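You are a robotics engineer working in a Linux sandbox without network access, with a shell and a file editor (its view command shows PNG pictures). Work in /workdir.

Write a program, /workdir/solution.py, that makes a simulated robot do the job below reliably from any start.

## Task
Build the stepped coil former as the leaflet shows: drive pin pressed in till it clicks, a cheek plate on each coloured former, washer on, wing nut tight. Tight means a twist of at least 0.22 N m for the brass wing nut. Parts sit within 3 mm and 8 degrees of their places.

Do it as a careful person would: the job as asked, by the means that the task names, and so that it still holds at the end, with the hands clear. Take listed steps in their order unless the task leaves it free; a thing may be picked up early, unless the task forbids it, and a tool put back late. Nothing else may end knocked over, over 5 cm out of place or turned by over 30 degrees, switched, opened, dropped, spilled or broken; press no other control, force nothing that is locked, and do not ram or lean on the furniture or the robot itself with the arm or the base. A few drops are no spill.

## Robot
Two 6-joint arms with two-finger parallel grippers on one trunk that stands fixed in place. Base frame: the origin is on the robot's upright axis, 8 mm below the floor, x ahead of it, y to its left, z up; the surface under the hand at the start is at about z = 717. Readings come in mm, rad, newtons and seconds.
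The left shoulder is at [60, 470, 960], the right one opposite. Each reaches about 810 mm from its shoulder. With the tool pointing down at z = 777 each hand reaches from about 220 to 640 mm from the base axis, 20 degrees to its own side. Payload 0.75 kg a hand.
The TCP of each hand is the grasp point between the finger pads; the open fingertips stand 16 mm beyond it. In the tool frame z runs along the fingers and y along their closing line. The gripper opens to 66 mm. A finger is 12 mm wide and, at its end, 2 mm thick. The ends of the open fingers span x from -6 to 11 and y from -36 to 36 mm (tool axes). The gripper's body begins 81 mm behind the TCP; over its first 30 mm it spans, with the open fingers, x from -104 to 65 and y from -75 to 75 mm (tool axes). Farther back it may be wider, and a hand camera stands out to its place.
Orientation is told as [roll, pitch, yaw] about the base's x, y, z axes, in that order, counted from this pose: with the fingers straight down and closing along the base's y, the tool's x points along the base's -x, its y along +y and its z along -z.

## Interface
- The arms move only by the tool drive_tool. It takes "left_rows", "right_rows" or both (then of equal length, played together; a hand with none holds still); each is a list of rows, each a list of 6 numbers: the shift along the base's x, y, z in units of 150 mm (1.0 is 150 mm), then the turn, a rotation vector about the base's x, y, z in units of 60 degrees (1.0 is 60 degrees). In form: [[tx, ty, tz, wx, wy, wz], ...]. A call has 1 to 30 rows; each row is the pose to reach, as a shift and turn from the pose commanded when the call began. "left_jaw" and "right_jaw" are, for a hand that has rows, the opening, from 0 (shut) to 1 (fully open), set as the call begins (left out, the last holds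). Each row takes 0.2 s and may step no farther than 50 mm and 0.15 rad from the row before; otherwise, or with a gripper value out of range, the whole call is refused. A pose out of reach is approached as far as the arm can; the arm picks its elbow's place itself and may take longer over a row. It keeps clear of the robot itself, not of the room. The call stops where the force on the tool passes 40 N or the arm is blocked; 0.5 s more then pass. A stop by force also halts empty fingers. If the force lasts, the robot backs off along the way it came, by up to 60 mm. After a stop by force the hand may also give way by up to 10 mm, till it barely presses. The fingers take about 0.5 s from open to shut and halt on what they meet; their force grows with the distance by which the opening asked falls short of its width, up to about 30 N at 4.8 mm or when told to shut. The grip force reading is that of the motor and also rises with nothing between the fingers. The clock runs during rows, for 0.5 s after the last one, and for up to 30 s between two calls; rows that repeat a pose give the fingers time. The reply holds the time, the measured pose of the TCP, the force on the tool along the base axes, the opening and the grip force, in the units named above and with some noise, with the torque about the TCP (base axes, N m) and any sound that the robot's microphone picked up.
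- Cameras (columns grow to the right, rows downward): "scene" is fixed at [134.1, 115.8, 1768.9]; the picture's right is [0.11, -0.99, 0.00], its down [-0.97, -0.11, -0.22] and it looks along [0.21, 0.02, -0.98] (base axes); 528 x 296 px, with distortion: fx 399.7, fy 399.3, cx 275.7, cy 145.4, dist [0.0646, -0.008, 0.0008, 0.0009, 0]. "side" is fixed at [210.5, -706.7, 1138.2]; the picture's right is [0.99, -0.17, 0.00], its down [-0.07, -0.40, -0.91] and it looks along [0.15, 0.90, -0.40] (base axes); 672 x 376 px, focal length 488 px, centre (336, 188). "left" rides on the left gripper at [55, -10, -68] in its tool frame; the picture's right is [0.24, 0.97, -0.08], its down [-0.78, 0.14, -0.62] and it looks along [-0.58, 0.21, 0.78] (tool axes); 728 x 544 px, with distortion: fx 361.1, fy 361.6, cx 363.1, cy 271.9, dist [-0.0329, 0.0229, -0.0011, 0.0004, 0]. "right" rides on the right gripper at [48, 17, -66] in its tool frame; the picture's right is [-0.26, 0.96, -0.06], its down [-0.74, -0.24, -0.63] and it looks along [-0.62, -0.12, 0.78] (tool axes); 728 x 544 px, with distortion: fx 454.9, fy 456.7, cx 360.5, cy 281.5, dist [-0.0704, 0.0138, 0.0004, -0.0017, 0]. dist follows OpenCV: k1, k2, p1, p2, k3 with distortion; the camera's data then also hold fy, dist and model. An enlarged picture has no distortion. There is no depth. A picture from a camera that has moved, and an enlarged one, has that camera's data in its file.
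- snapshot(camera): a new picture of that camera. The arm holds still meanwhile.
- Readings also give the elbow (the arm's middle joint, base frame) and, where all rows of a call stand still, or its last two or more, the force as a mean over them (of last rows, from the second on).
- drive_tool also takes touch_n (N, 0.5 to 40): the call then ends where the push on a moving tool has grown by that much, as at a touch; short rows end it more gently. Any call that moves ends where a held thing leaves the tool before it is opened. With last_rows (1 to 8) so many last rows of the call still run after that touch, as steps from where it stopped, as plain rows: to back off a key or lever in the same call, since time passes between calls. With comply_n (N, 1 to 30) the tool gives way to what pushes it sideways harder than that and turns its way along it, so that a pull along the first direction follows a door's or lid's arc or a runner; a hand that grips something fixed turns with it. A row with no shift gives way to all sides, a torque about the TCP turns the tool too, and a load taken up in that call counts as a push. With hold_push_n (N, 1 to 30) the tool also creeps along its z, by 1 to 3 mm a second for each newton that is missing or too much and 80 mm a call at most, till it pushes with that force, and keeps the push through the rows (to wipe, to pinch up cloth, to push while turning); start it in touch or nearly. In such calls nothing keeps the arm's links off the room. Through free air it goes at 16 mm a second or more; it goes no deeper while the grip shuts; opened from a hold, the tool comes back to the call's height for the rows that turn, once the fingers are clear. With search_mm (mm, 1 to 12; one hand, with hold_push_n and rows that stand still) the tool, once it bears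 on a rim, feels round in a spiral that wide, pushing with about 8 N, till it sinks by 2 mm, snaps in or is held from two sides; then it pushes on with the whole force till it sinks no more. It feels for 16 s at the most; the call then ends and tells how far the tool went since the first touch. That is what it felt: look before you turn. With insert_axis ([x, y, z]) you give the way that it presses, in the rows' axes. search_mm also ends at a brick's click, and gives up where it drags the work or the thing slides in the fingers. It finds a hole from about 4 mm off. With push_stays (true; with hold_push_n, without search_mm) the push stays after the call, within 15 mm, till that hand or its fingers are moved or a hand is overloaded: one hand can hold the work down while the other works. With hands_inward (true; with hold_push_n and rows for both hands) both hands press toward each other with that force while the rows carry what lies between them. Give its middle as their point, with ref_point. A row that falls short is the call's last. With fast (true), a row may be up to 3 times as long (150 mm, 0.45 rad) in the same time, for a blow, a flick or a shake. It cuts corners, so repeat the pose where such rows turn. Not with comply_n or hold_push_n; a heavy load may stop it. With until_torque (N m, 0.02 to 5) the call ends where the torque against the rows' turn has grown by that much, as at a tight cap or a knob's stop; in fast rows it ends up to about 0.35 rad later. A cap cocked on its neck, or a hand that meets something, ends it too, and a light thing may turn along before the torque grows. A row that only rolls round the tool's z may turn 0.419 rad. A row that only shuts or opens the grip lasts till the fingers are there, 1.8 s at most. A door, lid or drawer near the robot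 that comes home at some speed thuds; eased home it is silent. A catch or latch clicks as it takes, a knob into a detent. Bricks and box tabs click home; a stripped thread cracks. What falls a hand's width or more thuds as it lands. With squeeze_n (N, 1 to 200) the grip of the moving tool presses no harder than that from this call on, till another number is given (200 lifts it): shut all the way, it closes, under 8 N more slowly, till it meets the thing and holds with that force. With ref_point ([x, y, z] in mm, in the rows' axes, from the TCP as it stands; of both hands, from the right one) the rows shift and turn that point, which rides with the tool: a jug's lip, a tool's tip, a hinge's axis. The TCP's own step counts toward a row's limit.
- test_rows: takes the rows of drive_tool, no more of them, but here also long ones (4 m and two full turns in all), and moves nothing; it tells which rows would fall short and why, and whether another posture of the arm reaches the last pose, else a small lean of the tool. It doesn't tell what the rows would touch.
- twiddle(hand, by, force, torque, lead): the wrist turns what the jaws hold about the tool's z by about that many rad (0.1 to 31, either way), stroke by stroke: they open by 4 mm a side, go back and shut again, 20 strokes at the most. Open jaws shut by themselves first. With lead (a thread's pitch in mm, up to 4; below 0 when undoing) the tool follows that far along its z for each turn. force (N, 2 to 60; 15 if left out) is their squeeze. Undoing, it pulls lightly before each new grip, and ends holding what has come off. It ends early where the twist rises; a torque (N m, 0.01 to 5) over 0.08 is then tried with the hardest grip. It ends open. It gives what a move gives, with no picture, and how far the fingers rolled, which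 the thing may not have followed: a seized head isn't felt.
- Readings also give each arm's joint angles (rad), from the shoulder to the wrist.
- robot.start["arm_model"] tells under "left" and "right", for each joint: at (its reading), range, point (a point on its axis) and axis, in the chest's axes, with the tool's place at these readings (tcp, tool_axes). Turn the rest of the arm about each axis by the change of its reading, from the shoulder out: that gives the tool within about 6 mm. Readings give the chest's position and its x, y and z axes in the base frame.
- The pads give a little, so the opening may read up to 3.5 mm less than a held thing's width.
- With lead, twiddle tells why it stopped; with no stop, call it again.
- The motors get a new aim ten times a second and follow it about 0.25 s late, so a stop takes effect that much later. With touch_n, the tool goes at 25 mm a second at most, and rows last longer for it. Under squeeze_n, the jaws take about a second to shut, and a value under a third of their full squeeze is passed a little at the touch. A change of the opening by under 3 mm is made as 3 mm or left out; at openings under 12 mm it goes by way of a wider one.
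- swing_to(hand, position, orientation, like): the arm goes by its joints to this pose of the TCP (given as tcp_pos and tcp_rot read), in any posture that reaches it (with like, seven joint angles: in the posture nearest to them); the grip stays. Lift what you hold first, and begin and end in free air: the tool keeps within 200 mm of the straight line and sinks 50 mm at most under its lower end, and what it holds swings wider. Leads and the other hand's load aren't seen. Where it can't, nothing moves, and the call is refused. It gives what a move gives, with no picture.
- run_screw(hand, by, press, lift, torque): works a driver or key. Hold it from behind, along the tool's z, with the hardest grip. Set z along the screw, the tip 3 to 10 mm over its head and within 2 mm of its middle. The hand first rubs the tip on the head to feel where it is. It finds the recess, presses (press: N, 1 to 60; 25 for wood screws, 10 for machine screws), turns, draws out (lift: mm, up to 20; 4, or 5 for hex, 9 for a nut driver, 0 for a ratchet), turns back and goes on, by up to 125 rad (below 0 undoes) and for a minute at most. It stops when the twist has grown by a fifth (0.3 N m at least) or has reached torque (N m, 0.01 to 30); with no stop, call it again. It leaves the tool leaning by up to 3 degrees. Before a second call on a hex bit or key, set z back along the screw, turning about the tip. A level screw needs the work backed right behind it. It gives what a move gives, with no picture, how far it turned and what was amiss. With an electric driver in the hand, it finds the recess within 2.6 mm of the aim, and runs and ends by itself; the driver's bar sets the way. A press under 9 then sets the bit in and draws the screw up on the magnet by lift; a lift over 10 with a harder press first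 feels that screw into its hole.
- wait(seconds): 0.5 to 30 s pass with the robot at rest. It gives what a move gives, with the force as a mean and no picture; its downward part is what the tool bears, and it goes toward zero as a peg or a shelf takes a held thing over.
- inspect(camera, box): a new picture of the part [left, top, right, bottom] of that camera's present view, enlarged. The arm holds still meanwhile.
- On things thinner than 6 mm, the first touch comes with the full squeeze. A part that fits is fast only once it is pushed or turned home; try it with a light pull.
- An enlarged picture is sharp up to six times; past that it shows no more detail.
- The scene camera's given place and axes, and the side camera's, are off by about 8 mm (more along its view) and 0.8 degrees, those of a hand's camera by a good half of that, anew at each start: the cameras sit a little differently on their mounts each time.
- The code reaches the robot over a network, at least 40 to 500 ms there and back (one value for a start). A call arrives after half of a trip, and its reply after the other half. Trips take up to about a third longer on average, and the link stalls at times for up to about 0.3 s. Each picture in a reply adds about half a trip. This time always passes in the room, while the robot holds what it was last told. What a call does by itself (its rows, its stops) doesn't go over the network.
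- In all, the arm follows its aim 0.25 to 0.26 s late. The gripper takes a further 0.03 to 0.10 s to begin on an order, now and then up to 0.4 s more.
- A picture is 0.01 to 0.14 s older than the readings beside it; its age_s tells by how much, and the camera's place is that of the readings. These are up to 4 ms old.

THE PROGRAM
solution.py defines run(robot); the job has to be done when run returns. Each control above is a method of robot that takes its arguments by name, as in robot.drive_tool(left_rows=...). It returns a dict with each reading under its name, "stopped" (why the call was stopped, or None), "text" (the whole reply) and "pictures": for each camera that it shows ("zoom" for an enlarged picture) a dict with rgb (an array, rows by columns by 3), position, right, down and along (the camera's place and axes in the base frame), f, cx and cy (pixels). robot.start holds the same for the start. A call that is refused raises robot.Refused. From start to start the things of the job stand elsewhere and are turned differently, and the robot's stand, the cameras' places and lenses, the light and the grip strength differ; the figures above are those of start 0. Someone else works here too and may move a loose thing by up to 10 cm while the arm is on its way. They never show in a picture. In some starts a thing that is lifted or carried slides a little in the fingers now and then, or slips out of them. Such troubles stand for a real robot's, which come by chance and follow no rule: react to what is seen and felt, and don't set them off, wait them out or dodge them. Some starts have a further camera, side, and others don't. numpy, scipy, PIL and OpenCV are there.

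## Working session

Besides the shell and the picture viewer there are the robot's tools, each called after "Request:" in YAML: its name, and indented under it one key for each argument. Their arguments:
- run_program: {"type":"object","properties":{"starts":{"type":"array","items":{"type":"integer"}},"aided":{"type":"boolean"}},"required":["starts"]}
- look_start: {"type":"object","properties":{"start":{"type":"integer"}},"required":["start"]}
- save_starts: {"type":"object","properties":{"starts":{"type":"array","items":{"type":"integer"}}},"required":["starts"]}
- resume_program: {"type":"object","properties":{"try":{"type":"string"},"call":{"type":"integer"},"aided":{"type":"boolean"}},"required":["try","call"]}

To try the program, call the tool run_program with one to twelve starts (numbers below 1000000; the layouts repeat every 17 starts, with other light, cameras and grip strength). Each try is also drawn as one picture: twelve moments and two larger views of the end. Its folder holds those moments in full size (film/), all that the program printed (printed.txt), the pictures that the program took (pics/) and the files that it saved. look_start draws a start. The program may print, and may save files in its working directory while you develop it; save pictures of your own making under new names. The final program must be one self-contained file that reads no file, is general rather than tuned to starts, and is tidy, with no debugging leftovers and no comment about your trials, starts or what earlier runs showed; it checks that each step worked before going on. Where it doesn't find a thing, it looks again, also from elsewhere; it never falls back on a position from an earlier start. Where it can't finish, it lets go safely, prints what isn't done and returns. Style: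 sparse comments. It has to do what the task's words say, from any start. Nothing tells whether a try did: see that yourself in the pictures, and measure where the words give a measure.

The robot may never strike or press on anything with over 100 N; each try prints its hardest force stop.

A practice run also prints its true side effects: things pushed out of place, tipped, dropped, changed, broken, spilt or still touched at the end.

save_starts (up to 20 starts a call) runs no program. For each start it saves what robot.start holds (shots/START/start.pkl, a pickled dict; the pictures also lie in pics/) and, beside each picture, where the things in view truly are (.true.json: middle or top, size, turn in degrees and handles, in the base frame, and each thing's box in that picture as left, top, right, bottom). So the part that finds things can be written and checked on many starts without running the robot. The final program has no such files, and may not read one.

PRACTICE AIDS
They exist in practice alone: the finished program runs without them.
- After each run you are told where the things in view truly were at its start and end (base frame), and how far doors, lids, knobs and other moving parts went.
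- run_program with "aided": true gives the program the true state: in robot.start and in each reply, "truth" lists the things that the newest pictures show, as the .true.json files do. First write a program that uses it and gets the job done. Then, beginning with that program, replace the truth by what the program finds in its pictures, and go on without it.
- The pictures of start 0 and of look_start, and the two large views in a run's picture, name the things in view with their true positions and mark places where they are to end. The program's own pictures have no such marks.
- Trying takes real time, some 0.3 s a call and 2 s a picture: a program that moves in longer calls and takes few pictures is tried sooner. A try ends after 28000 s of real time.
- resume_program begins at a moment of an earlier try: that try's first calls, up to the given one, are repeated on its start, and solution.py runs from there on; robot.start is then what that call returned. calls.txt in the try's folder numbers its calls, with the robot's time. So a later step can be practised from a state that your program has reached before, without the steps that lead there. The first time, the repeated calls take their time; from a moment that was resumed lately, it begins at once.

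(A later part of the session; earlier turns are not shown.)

```bash
cd /workdir && cat src/p3.py src/p4.py
```

```text
# ---------------------------------------------------------------- arms

class Trouble(Exception):
    """A step did not work."""


class Missing(Trouble):
    """A thing was not found anywhere."""


JOINTS = [0, 1, 3, 4, 5, 6]
ERROR_SPREAD = np.array([0.04, 0.02, 0.02, 0.04, 0.04, 0.04, 3, 3, 3, 0.01, 0.01, 0.01, 0.5, 0.5, 0.5, 0.01, 0.01, 0.01])
PLAY = np.array([5.3, 13, 6.7, 1.6, 1.7, 4.5]) / 1000
STIFFNESS = np.array([220, 220, 270, 120, 120, 60]) * 1000
SAG = np.array([0, 55, 13, 36, -21, 0]) / 1e6
ROW_UNITS = np.repeat([150, PI / 3], 3)


class Arm:
    """One arm. Poses are those of the true fingers; q holds the joint angles as read."""

    def __init__(self, robot, side):
        self.robot, self.side = robot, side
        model, chest = robot.start['arm_model'][side], np.array(robot.start['chest position'])
        self.zero, self.limits = np.array(model['at'])[JOINTS], np.array(model['range'])[JOINTS]
        self.points, self.axes = np.array(model['point'])[JOINTS] + chest, unit(np.array(model['axis'])[JOINTS])
        self.flange = shift(*(model['tcp'] + chest))
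        self.flange[:3, :3] = Rotation.from_matrix(np.transpose(model['tool_axes'])).as_matrix()
        self.shoulder = self.points[1]
        self.out = np.sign(self.shoulder[1])
        self.error = np.zeros(18)
        self.lead, self.moves_here, self.heard = np.zeros(6), 0, ''
        self.read(robot.start)
        self.lens = Picture(robot.start['pictures'][side])
        self.given_mount = self.mount = inv(self.forward(self.q)[0]) @ self.lens.cam
        self.load = self.held = None

    def read(self, reply):
        T = shift(*reply[self.side + '_tcp_pos'])
        T[:3, :3] = Rotation.from_euler('xyz', reply[self.side + '_tcp_rot']).as_matrix()
        self.q = self.solve(T @ DOWNWARD, np.array(reply[self.side + '_joint angles'])[JOINTS])[0]
        self.width, self.twist = reply[self.side + '_width'], reply[self.side + '_ft_torque'][2]
        self.force = np.array(reply[self.side + '_force'])  #DEV
        self.heard += str(reply.get('heard') or '')
        return reply

    def distance(self, T):
        return norm(T[:2, 3] - self.shoulder[:2])

    def forward(self, q):
        """Tool pose and Jacobian of the arm as it is drawn."""
        T, axes, points = np.eye(4), [], []
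        for axis, point, angle in zip(self.axes, self.points, q - self.zero):
            axes.append(T[:3, :3] @ axis)
            points.append(carry(T, point))
            joint = turn(*(axis * angle))
            joint[:3, 3] = point - joint[:3, :3] @ point
            T = T @ joint
        T = T @ self.flange
        return T, np.hstack([np.cross(axes, at(T) - points), axes]).T

    def solve(self, goal, q):
        for _ in range(30):
            T, J = self.forward(q)
            step = np.linalg.lstsq(J, gap6(goal, T), rcond=1e-7)[0]
            size = np.abs(step).max()
            q = q + step * min(1, 0.5 / (size + 1e-12))
            if size < 1e-5:
                return q, True
        return q, False

    def base(self):
        return shift(*self.shoulder) @ exp6(self.error[6:12]) @ shift(*-self.shoulder)

    def pose(self, q=None):
        q = self.q if q is None else q
        return self.base() @ self.forward(q + self.error[:6])[0] @ exp6(self.error[12:])

    def joints(self, goal, near=None):
        """Joint readings that put the fingers at goal, or None where they cannot get there."""
        goal = inv(self.base()) @ goal @ inv(exp6(self.error[12:]))
        wrist = carry(goal @ inv(self.flange), self.points[4]) - self.shoulder
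        if not 200 < norm(wrist) < 598:
            return None
        if near is None:
            near = np.array([0, 0.5, 1.3, 0, 1.2, 0])
            reach = at(self.forward(near)[0]) - self.shoulder
            near[0] = wrap(np.arctan2(wrist[1], wrist[0]) - np.arctan2(reach[1], reach[0])) * self.axes[0, 2]
            T, J = self.forward(near)
            near[5] = wrap(heading(goal) - heading(T)) * np.sign(J[5, 5])
        q, found = self.solve(goal, near + self.error[:6])
        q = q - self.error[:6]
        q[5] = wrap(q[5])
        free = np.all((q > self.limits[:, 0] + 0.05) & (q < self.limits[:, 1] - 0.05))
        return q if found and free and q[4] > 0.15 else None

    def strain(self, goal):
        """How awkward a pose is for the arm; infinite out of reach."""
        q = self.joints(goal)
        if q is None or abs(q[5]) > 2.8:
            return np.inf
        stretch = norm(carry(goal @ inv(self.flange), self.points[4]) - self.shoulder)
        return 0.02 * q[5] ** 2 + max(stretch - 560, 0) ** 2 / 400 + 3 * max(0.6 - q[4], 0) + 0.5 * abs(q[3])

    def sensitivity(self, q, point):
        """How a thing seen at point shifts and turns with each of the arm's errors."""
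        T, J = self.pose(q), self.forward(q + self.error[:6])[1]
        J = np.hstack([J, np.eye(6), np.kron(np.eye(2), T[:3, :3])])
        pivots = np.repeat([at(T), self.shoulder, at(T)], 6, 0)
        J[:3] += np.cross(J[3:].T, point - pivots).T
        return J

    def way(self, goal, step):
        """Joint readings along the straight line to goal, easing in and out."""
        end = self.joints(goal)
        if end is None:
            raise Trouble(f'the {self.side} hand cannot reach {at(goal).round()}')
        start, change = at(self.pose()), end - self.q
        swing = max(norm(self.forward(self.q + k * change)[1][3:] @ change) for k in (0, 0.5, 1))
        n = int(1.6 * max(norm(at(goal) - start) / step, swing / 0.11)) + 1
        path = []
        for part in (1 - np.cos(np.arange(1, n) * PI / n)) / 2:
            q = self.q + part * change
            T = self.pose(q)
            T[:3, 3] = start + part * (at(goal) - start)
            straight = self.joints(T, q)
            path.append(q if straight is None else straight)
        return path + [end]

    def command(self, q):
        """The pose to ask for, so that the arm sags to these joint readings."""
        return self.forward(q + SAG * self.forward(q)[1][2])[0]

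    def drive(self, path, pressing=False, **options):
        """Follows joint readings; each joint's command leads it by the play of its friction."""
        while path:
            part, path = path[:26], path[26:]
            before, start, rows = self.command(self.q + self.lead), self.q, []
            for k, q in enumerate(part):
                lead = PLAY * np.clip((q - (part[k - 2] if k > 1 else start)) / 4e-4, -1, 1)
                rows.append(gap6(self.command(q + lead), before))
            n = int(max(norm(rows[0][:3]) / 45, norm(rows[0][3:]) / 0.14)) + 1
            rows = [rows[0] * k / n for k in range(1, n)] + rows + rows[-1:]
            reply = self.send((rows / ROW_UNITS).tolist(), **options)
            self.lead = q + lead - self.q
            log('drive', side=self.side, q0=start, aim=q, lead=lead, q=self.q, n=len(rows), reply=reply)  #DEV
            if reply['stopped']:
                self.lead = np.zeros(6)
            if self.load and (self.width < 1.5 or 'left the tool' in (reply['stopped'] or '')):
                raise Trouble(f'the {NAMES[self.unload().kind]} slipped out of the fingers')
            if reply['stopped']:
                break
            if not pressing:
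                self.moves_here = 1 if norm(q - start) > 0.15 else min(self.moves_here + 1, 3)
                self.lead += (lead - self.lead) / self.moves_here
        return reply

    def send(self, rows, opening=None, **options):
        options[self.side + '_rows'] = rows
        if opening is not None:
            options[self.side + '_jaw'] = float(np.clip(opening / OPEN, 0, 1))
        return self.read(self.robot.drive_tool(**options))

    def unload(self):
        thing, self.load = self.load, None
        thing.pose = self.pose() @ self.held
        return thing

    def jaws(self, opening, **options):
        return self.send([[0.0] * 6] * 3, opening, **options)

    def move(self, goal, step=33, **options):
        reply = self.drive(self.way(goal, step), **options)
        if reply['stopped'] and not options.get('pressing'):
            raise Trouble(f"the {self.side} arm was stopped: {reply['stopped']}")
        return reply

    def settle(self, goal, tolerance=0.6, tries=6, point=(0, 0, TIP)):
        """Moves until a point of the hand rests where goal puts it; its height matters less."""
        for _ in range(tries):
            miss = carry(goal, point) - carry(self.pose(), point)
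            note('   settle', miss)  #DEV
            if norm(miss * [1, 1, 0.4]) < tolerance:
                break
            self.move(goal, 12)

    def wrist(self, q=None):
        """How far the upright hand is rolled, clockwise from above."""
        return -np.sign(self.forward(self.q)[1][5, 5]) * (self.q if q is None else q)[5]

    def roll(self, goal, **options):
        change = np.r_[np.zeros(5), np.sign(self.forward(self.q)[1][5, 5]) * (self.wrist() - goal)]
        parts = np.linspace(0, 1, int(abs(change[5]) / 0.25) + 2)
        return self.drive([self.q + part * change for part in parts], fast=True, **options)

    def windup(self, force):
        """How far each joint gives while the hand pushes straight down."""
        return -self.forward(self.q)[1][2] * force / STIFFNESS

    def press(self, goal, force, then=(), **options):
        """Pushes straight down at goal, and keeps the push through any further poses."""
        path, windup = self.way(goal, 3), self.windup(force)
        wound = np.clip(self.lead - np.clip(self.lead, -PLAY, PLAY), *np.sort([0 * windup, 0.7 * windup], 0))
        more = [self.joints(T, path[-1]) for T in then]
        parts = np.linspace(0, 1, len(path) + 3)[1:]
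        path = [q + wound + part * (windup - wound) for q, part in zip(path + 2 * path[-1:], parts)]
        return self.drive(path + [q + windup for q in more if q is not None], pressing=True, **options)

    def travel(self, goal, height, **options):
        """Goes up to a height, across and down again."""
        here = self.pose()
        if here[2, 3] < height - 8:
            self.move(shift(z=height - here[2, 3]) @ here)
        self.move(shift(z=max(height - goal[2, 3], 0)) @ goal, **options)
        if goal[2, 3] < height - 1:
            self.move(goal)

    def clear_of_robot(self, q):
        """Whether the robot itself is out of the way of these joint readings."""
        before, goal = self.forward(self.q + self.lead)[0], self.forward(q)[0]
        stops = [self.forward(self.q + part * (q - self.q))[0] for part in (0.25, 0.5, 0.75, 1)]
        stops = [shift(z=max(before[2, 3] - T[2, 3], 0) * (1 - k / 4)) @ T for k, T in enumerate(stops)]
        rows = [(gap6(T, before) / ROW_UNITS).tolist() for T in stops + [goal, shift(-10, 0, -8) @ goal]]
        return 'fall short' not in self.robot.test_rows(**{self.side + '_rows': rows})['text']

    def look(self, point=None):
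        """A picture of the whole view, or an enlarged one of what is round a point."""
        size = np.array(self.lens.clear.shape[::-1])
        box = np.r_[0, 0, size]
        if point is not None:
            middle = self.lens.pixels(carry(inv(self.pose() @ self.mount), point))
            box = box / 3 + np.tile(np.clip(middle - size / 6, 0, size * 2 / 3), 2)
        pic = Picture(self.robot.inspect(camera=self.side, box=box.astype(int).tolist())['pictures']['zoom'])
        pic.arm, pic.q = self, self.solve(pic.cam @ inv(self.given_mount), self.q)[0]
        pic.cam = self.pose(pic.q) @ self.mount
        return pic

    def cover_fingers(self, pic):
        for side in (1, -1):
            corners = np.vstack([finger_corners(self.width, side, h) for h in range(0, 100, 10)])
            pic.cover(carry(inv(self.mount) if pic.arm is self else inv(pic.cam) @ self.pose(), corners))

    def find_mount(self, pics):
        """Places the camera against the open fingers, which stand still in the mean picture."""
        mean = copy(pics[0])
        mean.light = np.mean([pic.light for pic in pics], 0)
        mean.cam = self.given_mount
        slack = (10, 10, 10, 0.01, 0.01, 0.01)
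        fits = [fit([mean], fingers(self.width), shift(x, y), slack, 7) for x, y in product((-7, 0, 7), repeat=2)]
        best = max(fits, key=lambda f: f.quality)
        if best.quality < 0.6:
            raise Trouble(f'the {self.side} camera does not show its fingers')
        self.mount = inv(best.pose) @ self.given_mount
        return best


Sighting = namedtuple('Sighting', 'pic mark seen info')


def calibrate(arms, sightings, scale):
    """Finds the arms' errors and the things' scale at which all sightings of each thing agree."""
    def placed(o):
        T = o.seen.copy()
        T[:3, 3] *= scale
        return o.pic.arm.pose(o.pic.q) @ o.pic.arm.mount @ T

    marks = {o.mark: level(placed(o)) for o in sightings}
    first = 18 * len(arms) + 1
    column = {mark: first + 6 * k for k, mark in enumerate(marks)}
    floor = np.diag([0.15] * 3 + [0.0005] * 3) ** 2
    for tolerance in (400, 100, 30, 10, 5, 3, 3, 3):
        stiffness = np.r_[np.tile(ERROR_SPREAD, len(arms)) ** -2, 0.04 ** -2, np.full(6 * len(marks), 1e-6)]
        strain = np.r_[np.concatenate([arm.error for arm in arms]), scale - 0.97, np.zeros(6 * len(marks))]
        for mark, T in marks.items():
            tilt = log6(inv(level(T)) @ T)[3:5]
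            k = column[mark] + 3
            strain[k:k + 2], stiffness[k:k + 2] = tilt, 1e6 / (1 + (norm(tilt) * 1e3 / tolerance) ** 2) ** 2
        H, pull, misses = np.diag(stiffness), -stiffness * strain, []
        for o in sightings:
            arm, T = o.pic.arm, placed(o)
            mark, own = marks[o.mark], np.kron(np.eye(2), T[:3, :3].T)
            J = np.zeros((6, len(pull)))
            k = 18 * arms.index(arm)
            J[:, k:k + 18] = arm.sensitivity(o.pic.q, at(T))
            J[:3, first - 1] = T[:3, :3] @ o.seen[:3, :3].T @ at(o.seen)
            J[:, column[o.mark]:column[o.mark] + 6] = -np.kron(np.eye(2), mark[:3, :3])
            J, miss = own @ J, own @ gap6(T, facing_like(mark, T))
            weight = inv(inv(o.info) + floor)
            misses.append(miss)
            weight = weight / (1 + miss @ weight @ miss / tolerance ** 2)
            H += J.T @ weight @ J
            pull -= J.T @ weight @ miss
        step = np.linalg.solve(H, pull)
        for k, arm in enumerate(arms):
            arm.error = arm.error + step[18 * k:18 * k + 18]
        scale += step[first - 1]
        marks = {mark: T @ exp6(step[column[mark]:column[mark] + 6]) for mark, T in marks.items()}
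    return round(scale, 4), marks, np.array(misses)


# ---------------------------------------------------------------- the bench

LANDMARKS = FORMERS + ('cheek', 'mandrel')
STOCK = {**dict.fromkeys(SIZES, 1), 'cheek': len(FORMERS)}
# Nominal height of each thing's top over the table while it lies ready on its board.
READY = {**dict.fromkeys(FORMERS, 20), 'cheek': 22, 'washer': 21, 'nut': 20, 'block': 30, 'mandrel': 30, 'pin': 102}
BOARD = 8.0
Board = namedtuple('Board', 'pose length width')


class Thing:
    def __init__(self, kind, pose, known=True):
        self.kind, self.pose, self.known = kind, pose, known


class Bench:
    """Knows where things are, and looks for them."""

    def __init__(self, robot):
        self.robot = robot
        self.arms = [Arm(robot, 'left'), Arm(robot, 'right')]
        self.scale, self.table = 0.97, 712.0
        self.things, self.boards, self.stack = [], [], ()

    def shape(self, kind):
        return shape(kind, self.scale, self.stack if kind == 'mandrel' else ())

    def every(self, kind):
        return [thing for thing in self.things if thing.kind == kind]

    @property
    def mandrel(self):
        return self.every('mandrel')[0]

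    def seat(self, kind):
        """Where the next thing belongs, in the mandrel's frame."""
        if kind == 'pin':
            return shift(PIN_X * self.scale, 0, PIN_TOP * self.scale)
        return shift(z=self.scale * sum(SIZES[k][3] for k in self.stack[1:] + (kind,)))

    def other(self, arm):
        return self.arms[arm is self.arms[0]]

    def cruise(self, arm):
        """The height at which the hand and its load pass over the post."""
        hang = TIP + (78 if arm.load and arm.load.kind == 'pin' else 8)
        return self.table + (READY['mandrel'] + POST_TOP) * self.scale + hang + 18

    def park(self, arm):
        place = shift(arm.shoulder[0] + 250, arm.shoulder[1] + 20 * arm.out, self.table + 270) @ DOWNWARD
        if norm(at(place) - at(arm.pose())) > 40:
            arm.travel(place, self.cruise(arm))

    def make_way(self, arm, goal):
        other = self.other(arm)
        if min(apart(other.pose(), T) for T in (goal, arm.pose())) < 380 or other.pose()[1, 3] * other.out < 150:
            self.park(other)

    def go(self, arm, goal, **options):
        self.make_way(arm, goal)
        arm.travel(goal, self.cruise(arm), **options)

    def look(self, arm):
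        pic = arm.look()
        arm.cover_fingers(pic)
        return pic

    def hull(self, kind):
        length, width, r, height = np.array(SIZES[kind]) * self.scale
        return np.vstack([outline(length, width, 0.99 * r, z)[:, :3] for z in (0, -height)])

    def cover_load(self, pic):
        arm = pic.arm
        if arm.load:
            pic.cover(carry(inv(arm.mount) @ arm.held, self.hull(arm.load.kind)))
        return pic

    def viewpoint(self, arm, place, roll, distance=270, sway=0.0, tilts=(0.3, 0.1, -0.1, -0.35)):
        """A pose from which the hand's camera looks down on a place, as steeply as the arm allows."""
        spot = at(arm.mount) + distance * unit([-0.42, -arm.mount[1, 3] / 83, 1])
        yaw = np.arctan2(place[1] - arm.shoulder[1], place[0] - arm.shoulder[0]) + roll
        for tilt, short in product(tilts, (0, 0.12)):
            x, y = place[:2] + short * (arm.shoulder[:2] - place[:2])
            T = shift(x, y, self.table + 20) @ turn(z=yaw) @ turn(sway, tilt) @ DOWNWARD @ shift(*-spot)
            if 200 < T[0, 3] < max(place[0] + 40, 480) and arm.joints(T) is not None:
                return T
        return None

    def middle_of(self, pic):
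        ray = pic.cam[:3, :3] @ [0, -0.25 if pic.arm else 0, 1]
        return (at(pic.cam) + ray * (self.table - pic.cam[2, 3]) / ray[2])[:2]

    def landmarks_in(self, pic):
        found, middle = [], self.middle_of(pic)
        for kinds, count, period in ((FORMERS, 2, PI), (['cheek'], 5, PI), (['mandrel'], 1, 2 * PI)):
            models = [self.shape(kind) for kind in kinds]
            top = self.table + READY[kinds[0]] * self.scale
            for kind, model, poses in zip(kinds, models, scan(pic, models, [*middle, top], 220, 2.5, count, period)):
                found += [(kind, fit([pic], model, T, FREE, 6)) for T in poses]
        kept = []
        for kind, f in sorted(found, key=lambda item: -item[1].quality):
            if f.quality > 0.8 and f.shown > 0.7 and all(apart(f.pose, g.pose) > 20 for _, g in kept):
                kept.append((kind, f))
        return kept

    def sighting(self, pic, thing, f):
        seen = inv(pic.cam) @ f.pose
        seen[:3, 3] /= self.scale
        return Sighting(pic, thing, seen, f.info)

    def adjust(self, pics, sightings):
        self.scale, marks, misses = calibrate(self.arms, sightings, self.scale)
        note('cal', len(sightings), self.scale, np.median(np.abs(misses), 0) * [1, 1, 1, 57, 57, 57])  #DEV
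        for thing, T in marks.items():
            thing.pose = T
        self.table = np.median([T[2, 3] - READY[thing.kind] * self.scale for thing, T in marks.items()])
        for pic in pics:
            pic.cam = pic.arm.pose(pic.q) @ pic.arm.mount

    def survey(self):
        """Looks over the bench from many sides, calibrates both arms and lists the things."""
        pics, sightings = [], []
        for arm in self.arms:
            far = 430 if arm.out > 0 else -270
            ys = np.linspace(far, 70, 4)
            views = [(350, ys[0], 0, 290, 0), (350, ys[1], -0.9, 260, 0.2), (380, ys[2], -1.9, 280, -0.1),
                     (330, ys[1], -2.5, 230, 0), (330, ys[2], -0.6, 230, -0.2), (380, ys[3], 0, 280, 0),
                     (380, ys[2], 0.7, 260, 0.2), (380, ys[0], 1.5, 270, -0.2), (340, ys[1], 2.4, 280, 0.1),
                     (350, ys[3], 1.0, 260, 0)]
            own = []
            for x, y, *how in views:
                T = self.viewpoint(arm, np.array([x, y]), *how)
                if T is not None:
                    self.go(arm, T, opening=OPEN)
                    own.append(arm.look())
            arm.find_mount(own)
            for pic in own:
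                arm.cover_fingers(pic)
                pic.cam = arm.pose(pic.q) @ arm.mount
                pics.append(pic)
                found = self.landmarks_in(pic)
                for kind, f in found:
                    known = [thing for thing in self.every(kind) if apart(thing.pose, f.pose) < 35]
                    if not known:
                        self.things.append(Thing(kind, f.pose))
                    sightings.append(self.sighting(pic, (known or self.things)[-1], f))
                if found:
                    self.adjust(pics, sightings)
        sightings = []
        for pic, thing in product(pics, self.things):
            f = fit([pic], self.shape(thing.kind), thing.pose, FREE, 1.5)
            if f.quality > 0.8 and f.shown > 0.7:
                sightings.append(self.sighting(pic, thing, f))
        if min(sum(o.pic.arm is arm for o in sightings) for arm in self.arms) < 8:
            raise Trouble('too few parts are in view')
        self.adjust(pics, sightings)
        latest, self.things = dict.fromkeys(o.mark for o in sightings[::-1]), []
        for thing in latest:
            if len(self.every(thing.kind)) < STOCK[thing.kind]:
                self.things.append(thing)
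        self.list_the_rest(pics)
        for pic in pics: show('survey', pic, [(self.shape(t.kind), t.pose) for t in self.things] + [(Shape(outline(*b[1:], 1, 0), []), b.pose) for b in self.boards])  #DEV
        note('table', self.table, [(t.kind, at(t.pose).round().tolist(), t.known) for t in self.things], [np.r_[at(b.pose), b[1:]] for b in self.boards])  #DEV

    def list_the_rest(self, pics):
        """Adds the boards, the small things and whatever the survey has not shown yet."""
        for group, others in ((FORMERS, ('mandrel', 'block', 'nut', 'pin')), (('cheek',), ('washer',))):
            seen = [at(thing.pose) for thing in self.things if thing.kind in group]
            if not seen:
                raise Trouble('a board of parts is not in view')
            middle = shift(*np.mean(seen, 0))
            self.boards.append(self.board(pics, middle))
            arm = min(self.arms, key=lambda arm: arm.distance(middle))
            for kind in others + group:
                while len(self.every(kind)) < STOCK[kind]:
                    self.things.append(Thing(kind, middle, known=False))
                    self.spot(self.things[-1], [pic for pic in pics if pic.arm is arm])

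    def board(self, pics, middle):
        """The wooden board round middle, told from the table by its warmer colour."""
        span, top = np.arange(-280, 280, 2.0), self.table + BOARD * self.scale
        grid = np.dstack(np.meshgrid(span + middle[0, 3], span + middle[1, 3], top))
        warmth, voters = np.zeros((2, *grid.shape[:2]))
        for pic in pics:
            uv = pic.pixels(carry(inv(pic.cam), grid))
            red, _, blue = np.moveaxis(pic.sample(uv, pic.rgb), 2, 0)
            warmth += pic.shows(uv) * (red - blue) / (red + blue + 10)
            voters += pic.shows(uv)
        warmth /= np.maximum(voters, 1)
        near = norm(grid - at(middle), axis=2) < 90
        wood = warmth > (np.median(warmth[near]) + np.percentile(warmth[voters > 0], 40)) / 2
        for thing in self.things:
            if thing.kind in FORMERS:
                wood &= outside(carry(inv(thing.pose), grid), *SIZES[thing.kind][:3]) > 5
        labels = cv2.connectedComponents(cv2.morphologyEx(np.uint8(wood), cv2.MORPH_OPEN, np.ones((7, 7))))[1]
        points = grid[np.isin(labels, labels[near]) & (labels > 0)]
        if not len(points):
            raise Trouble('a board of parts is not in view')
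        centre, size, degrees = cv2.minAreaRect(np.float32(points[:, :2]))
        return Board(shift(*centre, top) @ turn(z=np.radians(degrees)), *size)

    def guesses(self, kind, pic):
        """Poses at which a thing might lie in a picture: on a board, on the table or on the post."""
        tops = {READY[kind], SIZES[kind][3] + BOARD}
        areas = [([*self.middle_of(pic), self.table + top * self.scale], 200) for top in tops]
        if self.stack and kind != 'mandrel':
            areas += [(carry(self.mandrel.pose, z * UP), 20) for z in (self.seat(kind)[2, 3], POST_TOP * self.scale)]
        step, period = 1.25 if SIZES[kind][0] < 55 else 2.5, 2 * PI if kind == 'mandrel' else PI
        return [T for area in areas for T in scan(pic, [self.shape(kind)], *area, step, STOCK[kind] + 1, period)[0]]

    def spot(self, thing, pics):
        """Sets a thing's pose to where the pictures together show it, if they do."""
        kind, model, fits = thing.kind, self.shape(thing.kind), []
        if kind == 'pin':
            middle = [*np.mean([self.middle_of(pic) for pic in pics], 0), self.table + READY[kind] * self.scale]
            poses = scan_upright(pics, 3 * self.scale, 94 * self.scale, middle, 330, 10)
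            fits = [fit(pics, model, T, FLAT, 2) for T in poses if apart(T, self.mandrel.pose) > 40]
            fits.append(fit(pics, model, shift(z=3) @ self.mandrel.pose @ self.seat(kind), FREE, 4))
        else:
            for pic in pics:
                for T in self.guesses(kind, pic):
                    alone = fit([pic], model, T, FREE, 4)
                    if alone.quality > 0.45:
                        starts = (T, FLAT), (level(alone.pose), FLAT), (alone.pose, FREE)
                        fits += [fit(pics, model, *start, 2) for start in starts]
        fits = [f for f in fits if f.quality > 0.52 and f.shown > 0.7 and self.vacant(thing, f.pose)]
        note('spot', kind, sorted([round(float(f.quality), 2) for f in fits])[::-1][:6])  #DEV
        if fits:
            thing.pose, thing.known = max(fits, key=lambda f: f.quality - 0.03 * (lean(f.pose) > 0.01)).pose, True
            show('spot ' + kind, pics[-1], [(model, thing.pose)])  #DEV

    def vacant(self, thing, T):
        """Whether no other thing is known to be at T."""
        others = [other for other in self.things if other.known and other is not thing]
        if thing.kind == 'pin':
            return True
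        if self.mandrel in others and apart(T, self.mandrel.pose) < 30:
            return (inv(self.mandrel.pose @ self.seat(thing.kind)) @ T)[2, 3] > -2.5
        return all(norm(at(T) - at(other.pose)) > 10 for other in others)

    def find(self, thing):
        """Looks for a thing where it was last, then around there, then all over the bench."""
        last = np.clip(at(thing.pose)[:2], [270, -420], [520, 560])
        places = sorted(np.array(list(product((300, 470), range(-420, 600, 160)))), key=lambda p: norm(p - last))
        for place in [last] + places:
            arm, pics = min(self.arms, key=lambda arm: arm.distance(shift(*place)) + 150 * bool(arm.load)), []
            for roll in np.array([1, 0, -1]) * (0.8 if arm.wrist() < 0 else -0.8):
                T = self.viewpoint(arm, place, roll, 350 if arm.load else 290)
                if T is not None:
                    self.go(arm, T, opening=None if arm.load else OPEN)
                    pics.append(self.cover_load(self.look(arm)))
            if len(pics) > 1:
                self.spot(thing, pics)
            if thing.known:
                note('FOUND', thing.kind, at(thing.pose), lean(thing.pose))  #DEV
                return
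        raise Missing(f'the {NAMES[thing.kind]} is nowhere to be seen')
```

```bash
cd /workdir && cat src/p5.py
```

```text
# ---------------------------------------------------------------- handling

Plan = namedtuple('Plan', 'cost arm spin grip opening')
# Nominal width between the fingers, depth of the fingertips under the top, depth of the contact.
GRIPS = {**{kind: (SIZES[kind][1], 9.5, 5) for kind in FORMERS}, 'cheek': (56, 9, 2), 'washer': (30, 8, 1.5),
         'nut': (20, 11, 10), 'pin': (6, 14, 7), 'mandrel': (10, 18, 9)}
COMFORT = 552


def hand_clearance(T, width, opening, obstacles):
    """Distance of obstacles from the hand at T while its fingers close from opening to width."""
    x, y, z = carry(inv(T), obstacles).T
    y, height = np.abs(y), TIP - z
    finger = [np.maximum(-1.6 - 0.347 * height - x, x - 8.44 - 0.202 * height),
              np.maximum(width / 2 - y, y - opening / 2 - 1.68 - 0.435 * height), -height]
    camera = [np.abs(x - 50) - 25, y - 40, 65 - height]
    rails = [np.abs(x) - 45, y - 75, 97 - height]
    bracket = [np.abs(x + 20) - 85, y - 35, 97 - height]
    gaps = np.array([finger, camera, rails, bracket])
    return np.min(norm(np.maximum(gaps, 0), axis=1) + np.minimum(gaps.max(1), 0))


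class Handler(Bench):
    """Picks things up and carries them."""

    def obstacles(self, but):
        points = [[0, 0, 0]]
        for thing in self.things:
            if thing.known and thing is not but and all(thing is not arm.load for arm in self.arms):
                own = self.shape(thing.kind).lines[:, :3]
                if thing.kind in ('pin', 'mandrel'):
                    tall = own[own[:, 2] > (-60 if thing.kind == 'pin' else 20)]
                    own = np.vstack([own] + [tall + [x, y, 6] for x, y in product((-9, 9), repeat=2)])
                points.append(carry(thing.pose, own))
        return np.vstack(points)

    def grip(self, kind, tilt=0.0, slide=0.0):
        """The hand's pose in the frame of a thing that it holds across its y."""
        _, depth, contact = np.array(GRIPS[kind]) * self.scale
        beyond = (depth - contact - 6 * abs(np.sin(tilt))) / np.cos(tilt)
        top = self.seat('mandrel')[2, 3] if kind == 'mandrel' else 0
        return shift(slide, 0, top - contact) @ turn(y=tilt) @ DOWNWARD @ shift(-PAD_X, 0, beyond - TIP)

    def spins(self, kind):
        count = 16 if kind in ('pin', 'washer', 'mandrel') else 2
        return [turn(z=2 * PI * k / count) for k in range(count)]

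    def near_post(self, T, width):
        """The price of how close the hand at T comes to the post."""
        axis = carry(self.mandrel.pose, np.outer(np.linspace(0, POST_TOP * self.scale - 3, 40), UP))
        return max(7.5 - hand_clearance(T, width, width + 3, axis), 0) ** 2 / 2

    def strain(self, arm, T, rise):
        return max(arm.strain(T), arm.strain(shift(z=max(rise, 0)) @ T))

    def best_spin(self, arm, kind, grip):
        """The turn of a held thing on the mandrel that suits the arm best, with its strain."""
        seat, choices = self.mandrel.pose @ self.seat(kind) @ shift(z=4 * (kind == 'pin')), []
        rise = 45 if kind == 'pin' else POST_TOP * self.scale + 35 - self.seat(kind)[2, 3]
        for spin in self.spins('washer' if kind == 'nut' else kind):
            T = seat @ spin @ grip
            cost = self.strain(arm, T, rise) + self.near_post(T, GRIPS[kind][0] - 1)
            choices.append((cost + (kind == 'pin' and spin[0, 0] > 0), spin))
        return min(choices, key=lambda choice: choice[0])

    def plans(self, thing, onward):
        """Ways to take a thing, the best first; onward(arm, grip) prices what is to follow."""
        kind, obstacles, plans = thing.kind, self.obstacles(thing), []
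        width = GRIPS[kind][0] * self.scale
        tilts = [0, 0.25, -0.25, 0.5, -0.5] + [0.63, -0.63, 0.78, -0.78] * (kind in ('pin', 'mandrel'))
        idle = [arm for arm in self.arms if not arm.load]
        for arm, tilt, slide in product(idle, tilts, (0, 10, -10) if kind in FORMERS else (0,)):
            grip = self.grip(kind, tilt, slide)
            price = 4 * abs(tilt) + abs(slide) / 12 + onward(arm, grip)
            for spin in self.spins(kind) if price < np.inf else ():
                T = thing.pose @ spin @ grip
                cost = price + self.strain(arm, T, max(self.cruise(arm) - T[2, 3], 60))
                for spare in (14, 10, 7) if cost < np.inf else ():
                    opening = min(width + spare, OPEN)
                    crowding = max(3.5 - hand_clearance(T, width, opening, obstacles), 0)
                    plans.append(Plan(cost + crowding / 2 + 5 / spare, arm, spin, grip, opening))
        return sorted(plans, key=lambda plan: plan.cost)

    def choose(self, thing, plans):
        refused = []
        for plan in plans:
            T = thing.pose @ plan.spin @ plan.grip
            if plan.cost < 14 and not any(arm is plan.arm and np.allclose(T, other) for arm, other in refused):
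                self.make_way(plan.arm, T)
                if plan.arm.clear_of_robot(plan.arm.joints(T)):
                    note('plan', thing.kind, plan.cost, plan.arm.side, 'tilt', lean(plan.grip), plan.opening, len(refused))  #DEV
                    return plan
                refused.append((plan.arm, T))
        return None

    def refresh(self, thing, pics):
        """Updates the pose of a thing that the pictures should show about where it was."""
        model, slack = self.shape(thing.kind), (3, 3, 1.5, *[0.002 if lean(thing.pose) < 0.03 else 0.03] * 2, 0.1)
        f = fit(pics, model, thing.pose, slack, 2.5)
        if f.quality < 0.8:
            f = max(f, fit(pics, model, thing.pose, slack, 7), key=lambda f: f.quality)
        note('refresh', thing.kind, f.quality, f.shown, gap6(f.pose, thing.pose) * [1, 1, 1, 57, 57, 57])  #DEV
        show(f'{thing.kind} {f.quality:.2f}', pics[-1], [(self.shape(thing.kind), f.pose)])  #DEV
        if f.quality < 0.55:
            raise Trouble(f'the {NAMES[thing.kind]} is not where it was')
        thing.pose = f.pose

    def grasp(self, thing, arm, grip, opening):
        def above(height):
            return shift(z=height) @ thing.pose @ grip

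        kind, pics = thing.kind, []
        self.go(arm, above(70), opening=OPEN)
        for height in (70, 26):
            arm.settle(above(height), 4, 1)
            pics.append(self.look(arm))
            self.refresh(thing, pics)
        arm.jaws(opening)
        arm.settle(above(18 if kind == 'pin' else 15), 1.0, 3)
        arm.move(above(0), 6)
        note('at grip', gap6(arm.pose(), above(0))[:3])  #DEV
        arm.settle(above(0), 1.2, 2)
        arm.jaws(0, squeeze_n=8 if kind == 'nut' else 200)
        note('width', arm.width, GRIPS[thing.kind][0] * self.scale)  #DEV
        if abs(arm.width + 1 - GRIPS[kind][0] * self.scale) > 2:
            arm.jaws(0)
        if abs(arm.width + 1 - GRIPS[kind][0] * self.scale) > 3:
            raise Trouble(f'the fingers did not get the {NAMES[kind]}')

    def take(self, thing, plan):
        arm, thing.pose = plan.arm, thing.pose @ plan.spin
        self.grasp(thing, arm, plan.grip, plan.opening)
        arm.load, arm.held = thing, inv(arm.pose()) @ thing.pose
        arm.held[1, 3] = 0
        arm.move(shift(z=35) @ arm.pose(), 12)

    def check_load(self, arm, more=()):
        """Measures how the load sits in the fingers; returns the picture, with the load marked as hiding."""
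        pic, kind = self.look(arm), arm.load.kind
        hand, best = arm.pose(pic.q), None
        slack = (1.5, 0.5, 0.5, 0.02, 0.05, 0.01) if kind == 'pin' else (3, 1, 3, 0.02, 0.1, 0.05)
        slides = product((0, 4, -4, 9, -9), (0, 4, -4), np.radians([0, 8, -8, 17, -17, 28, -28]))
        for x, z, tilt in sorted(slides, key=lambda slide: norm(np.array(slide) / [4, 4, 0.17])):
            guess = hand @ shift(PAD_X + x, 0, TIP - 4 + z) @ turn(y=tilt) @ shift(-PAD_X, 0, 4 - TIP) @ arm.held
            f = fit([pic, *more], self.shape(kind), guess, slack, 2.5)
            if best is None or f.quality > best.quality + 0.04:
                best = f
            if best.quality > 0.9:
                break
        note('held', kind, best.quality, best.shown, log6(inv(hand @ arm.held) @ best.pose) * [1, 1, 1, 57, 57, 57], 'w', arm.width)  #DEV
        for p in (pic, *more): show(f'held {best.quality:.2f}', p, [(self.shape(kind), best.pose)])  #DEV
        if best.quality < 0.45:
            raise Trouble(f'the {NAMES[kind]} sits askew in the fingers')
        arm.held = inv(hand) @ best.pose
        return self.cover_load(pic)

    def let_go(self, arm, rise):
        arm.jaws(arm.width + (8 if arm.unload().kind == 'pin' else 14))
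        arm.move(shift(z=rise) @ arm.pose(), 10)

    def clutter(self, but):
        """Points of the other things and of the boards' edges."""
        return np.vstack([self.obstacles(but)[::3]] + [carry(b.pose, outline(*b[1:], 1, 0)[:, :3]) for b in self.boards])

    def over_table(self, T, margin):
        """Whether a place lies that far behind the line of the boards' near corners."""
        corners = [min(carry(b.pose, outline(*b[1:], 1, 0)[:, :3]), key=lambda p: p[0]) for b in self.boards]
        xs, ys, _ = np.transpose(sorted(corners, key=lambda p: p[1]))
        return T[0, 3] > np.interp(T[1, 3], ys, xs) + margin

    def free_place(self, arm, takers):
        """A level resting pose for the load, clear of all else and as handy as can be for the takers."""
        length, width, r, height = np.array(SIZES[arm.load.kind]) * self.scale
        clutter, here, places = self.clutter(arm.load), arm.pose(), []
        for x, y in product(range(245, 520, 12), range(-300, 420, 12)):
            plain, fitted = (outside(carry(inv(b.pose), [x, y, 0]), *b[1:], 1) < 0 for b in self.boards)
            spot = shift(x, y, self.table + plain * BOARD * self.scale + height)
            cost = sum(max(a.distance(spot) - COMFORT, 0) for a in takers) / 20 + apart(spot, here) / 1000
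            for yaw in np.arange(12) * PI / 6 if cost < 6 and not fitted and self.over_table(spot, 40) else ():
                T = spot @ turn(z=yaw)
                room = outside(carry(inv(T), clutter), length, width + 14, r).min()
                if room > 3:
                    places.append((cost + max(14 - room, 0) / 4 + max(270 - x, 0) / 60, T))
        for _, T in sorted(places, key=lambda place: place[0]):
            hand = T @ inv(arm.held)
            if self.strain(arm, hand, self.cruise(arm) - hand[2, 3]) < 3 and all(
                    a is arm or self.in_reach(a, arm.load.kind, T) for a in takers):
                if arm.clear_of_robot(arm.joints(hand)):
                    note('place', _, at(T), heading(T))  #DEV
                    return T
        raise Trouble(f'there is no room to set the {NAMES[arm.load.kind]} down')

    def in_reach(self, arm, kind, T):
        grips = (spin @ self.grip(kind, tilt) for tilt in (0, -0.25, -0.5) for spin in self.spins(kind))
        return any(self.strain(arm, T @ grip, 150) < 1.5 for grip in grips)

    def put_down(self, arm, takers):
        place = self.free_place(arm, takers)
        self.go(arm, shift(z=25) @ place @ inv(arm.held))
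        with suppress(Trouble):
            self.check_load(arm)
        arm.settle(shift(z=10) @ place @ inv(arm.held), 2, 2)
        arm.move(shift(z=-1.5) @ place @ inv(arm.held), 3, pressing=True)
        self.let_go(arm, 30)

    def outlook(self, arm, hover, pic):
        """A pose beside hover from which the camera sees the mandrel past the load."""
        model, choices = self.shape('mandrel'), []
        aim = self.scale * np.array([[0, 0, POST_TOP]] + [[PIN_X, 0, 0]] * (not self.stack))
        key = Shape(model.lines[norm(model.lines[:, None, :3] - aim[-1:], axis=2).min(1) < 6], model.solids)
        for distance, angle in product((0.1, 20, 35, 50, 65, 80), np.arange(12) * PI / 6):
            T = shift(distance * np.cos(angle), distance * np.sin(angle)) @ hover
            C = inv(T @ arm.mount) @ self.mandrel.pose
            seen = visible(pic, model, C)[1] + 0.5 * visible(pic, key, C)[1]
            cost = distance / 150 - seen + self.strain(arm, T, self.cruise(arm) - T[2, 3]) / 10
            way = np.linspace(at(T @ arm.held), at(hover @ arm.held), 30) - at(self.mandrel.pose)
            choices.append((cost + 9 * (not self.stack and norm(way[:, :2], axis=1).min() < 15), T))
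        return min(choices, key=lambda choice: choice[0])[1]
```

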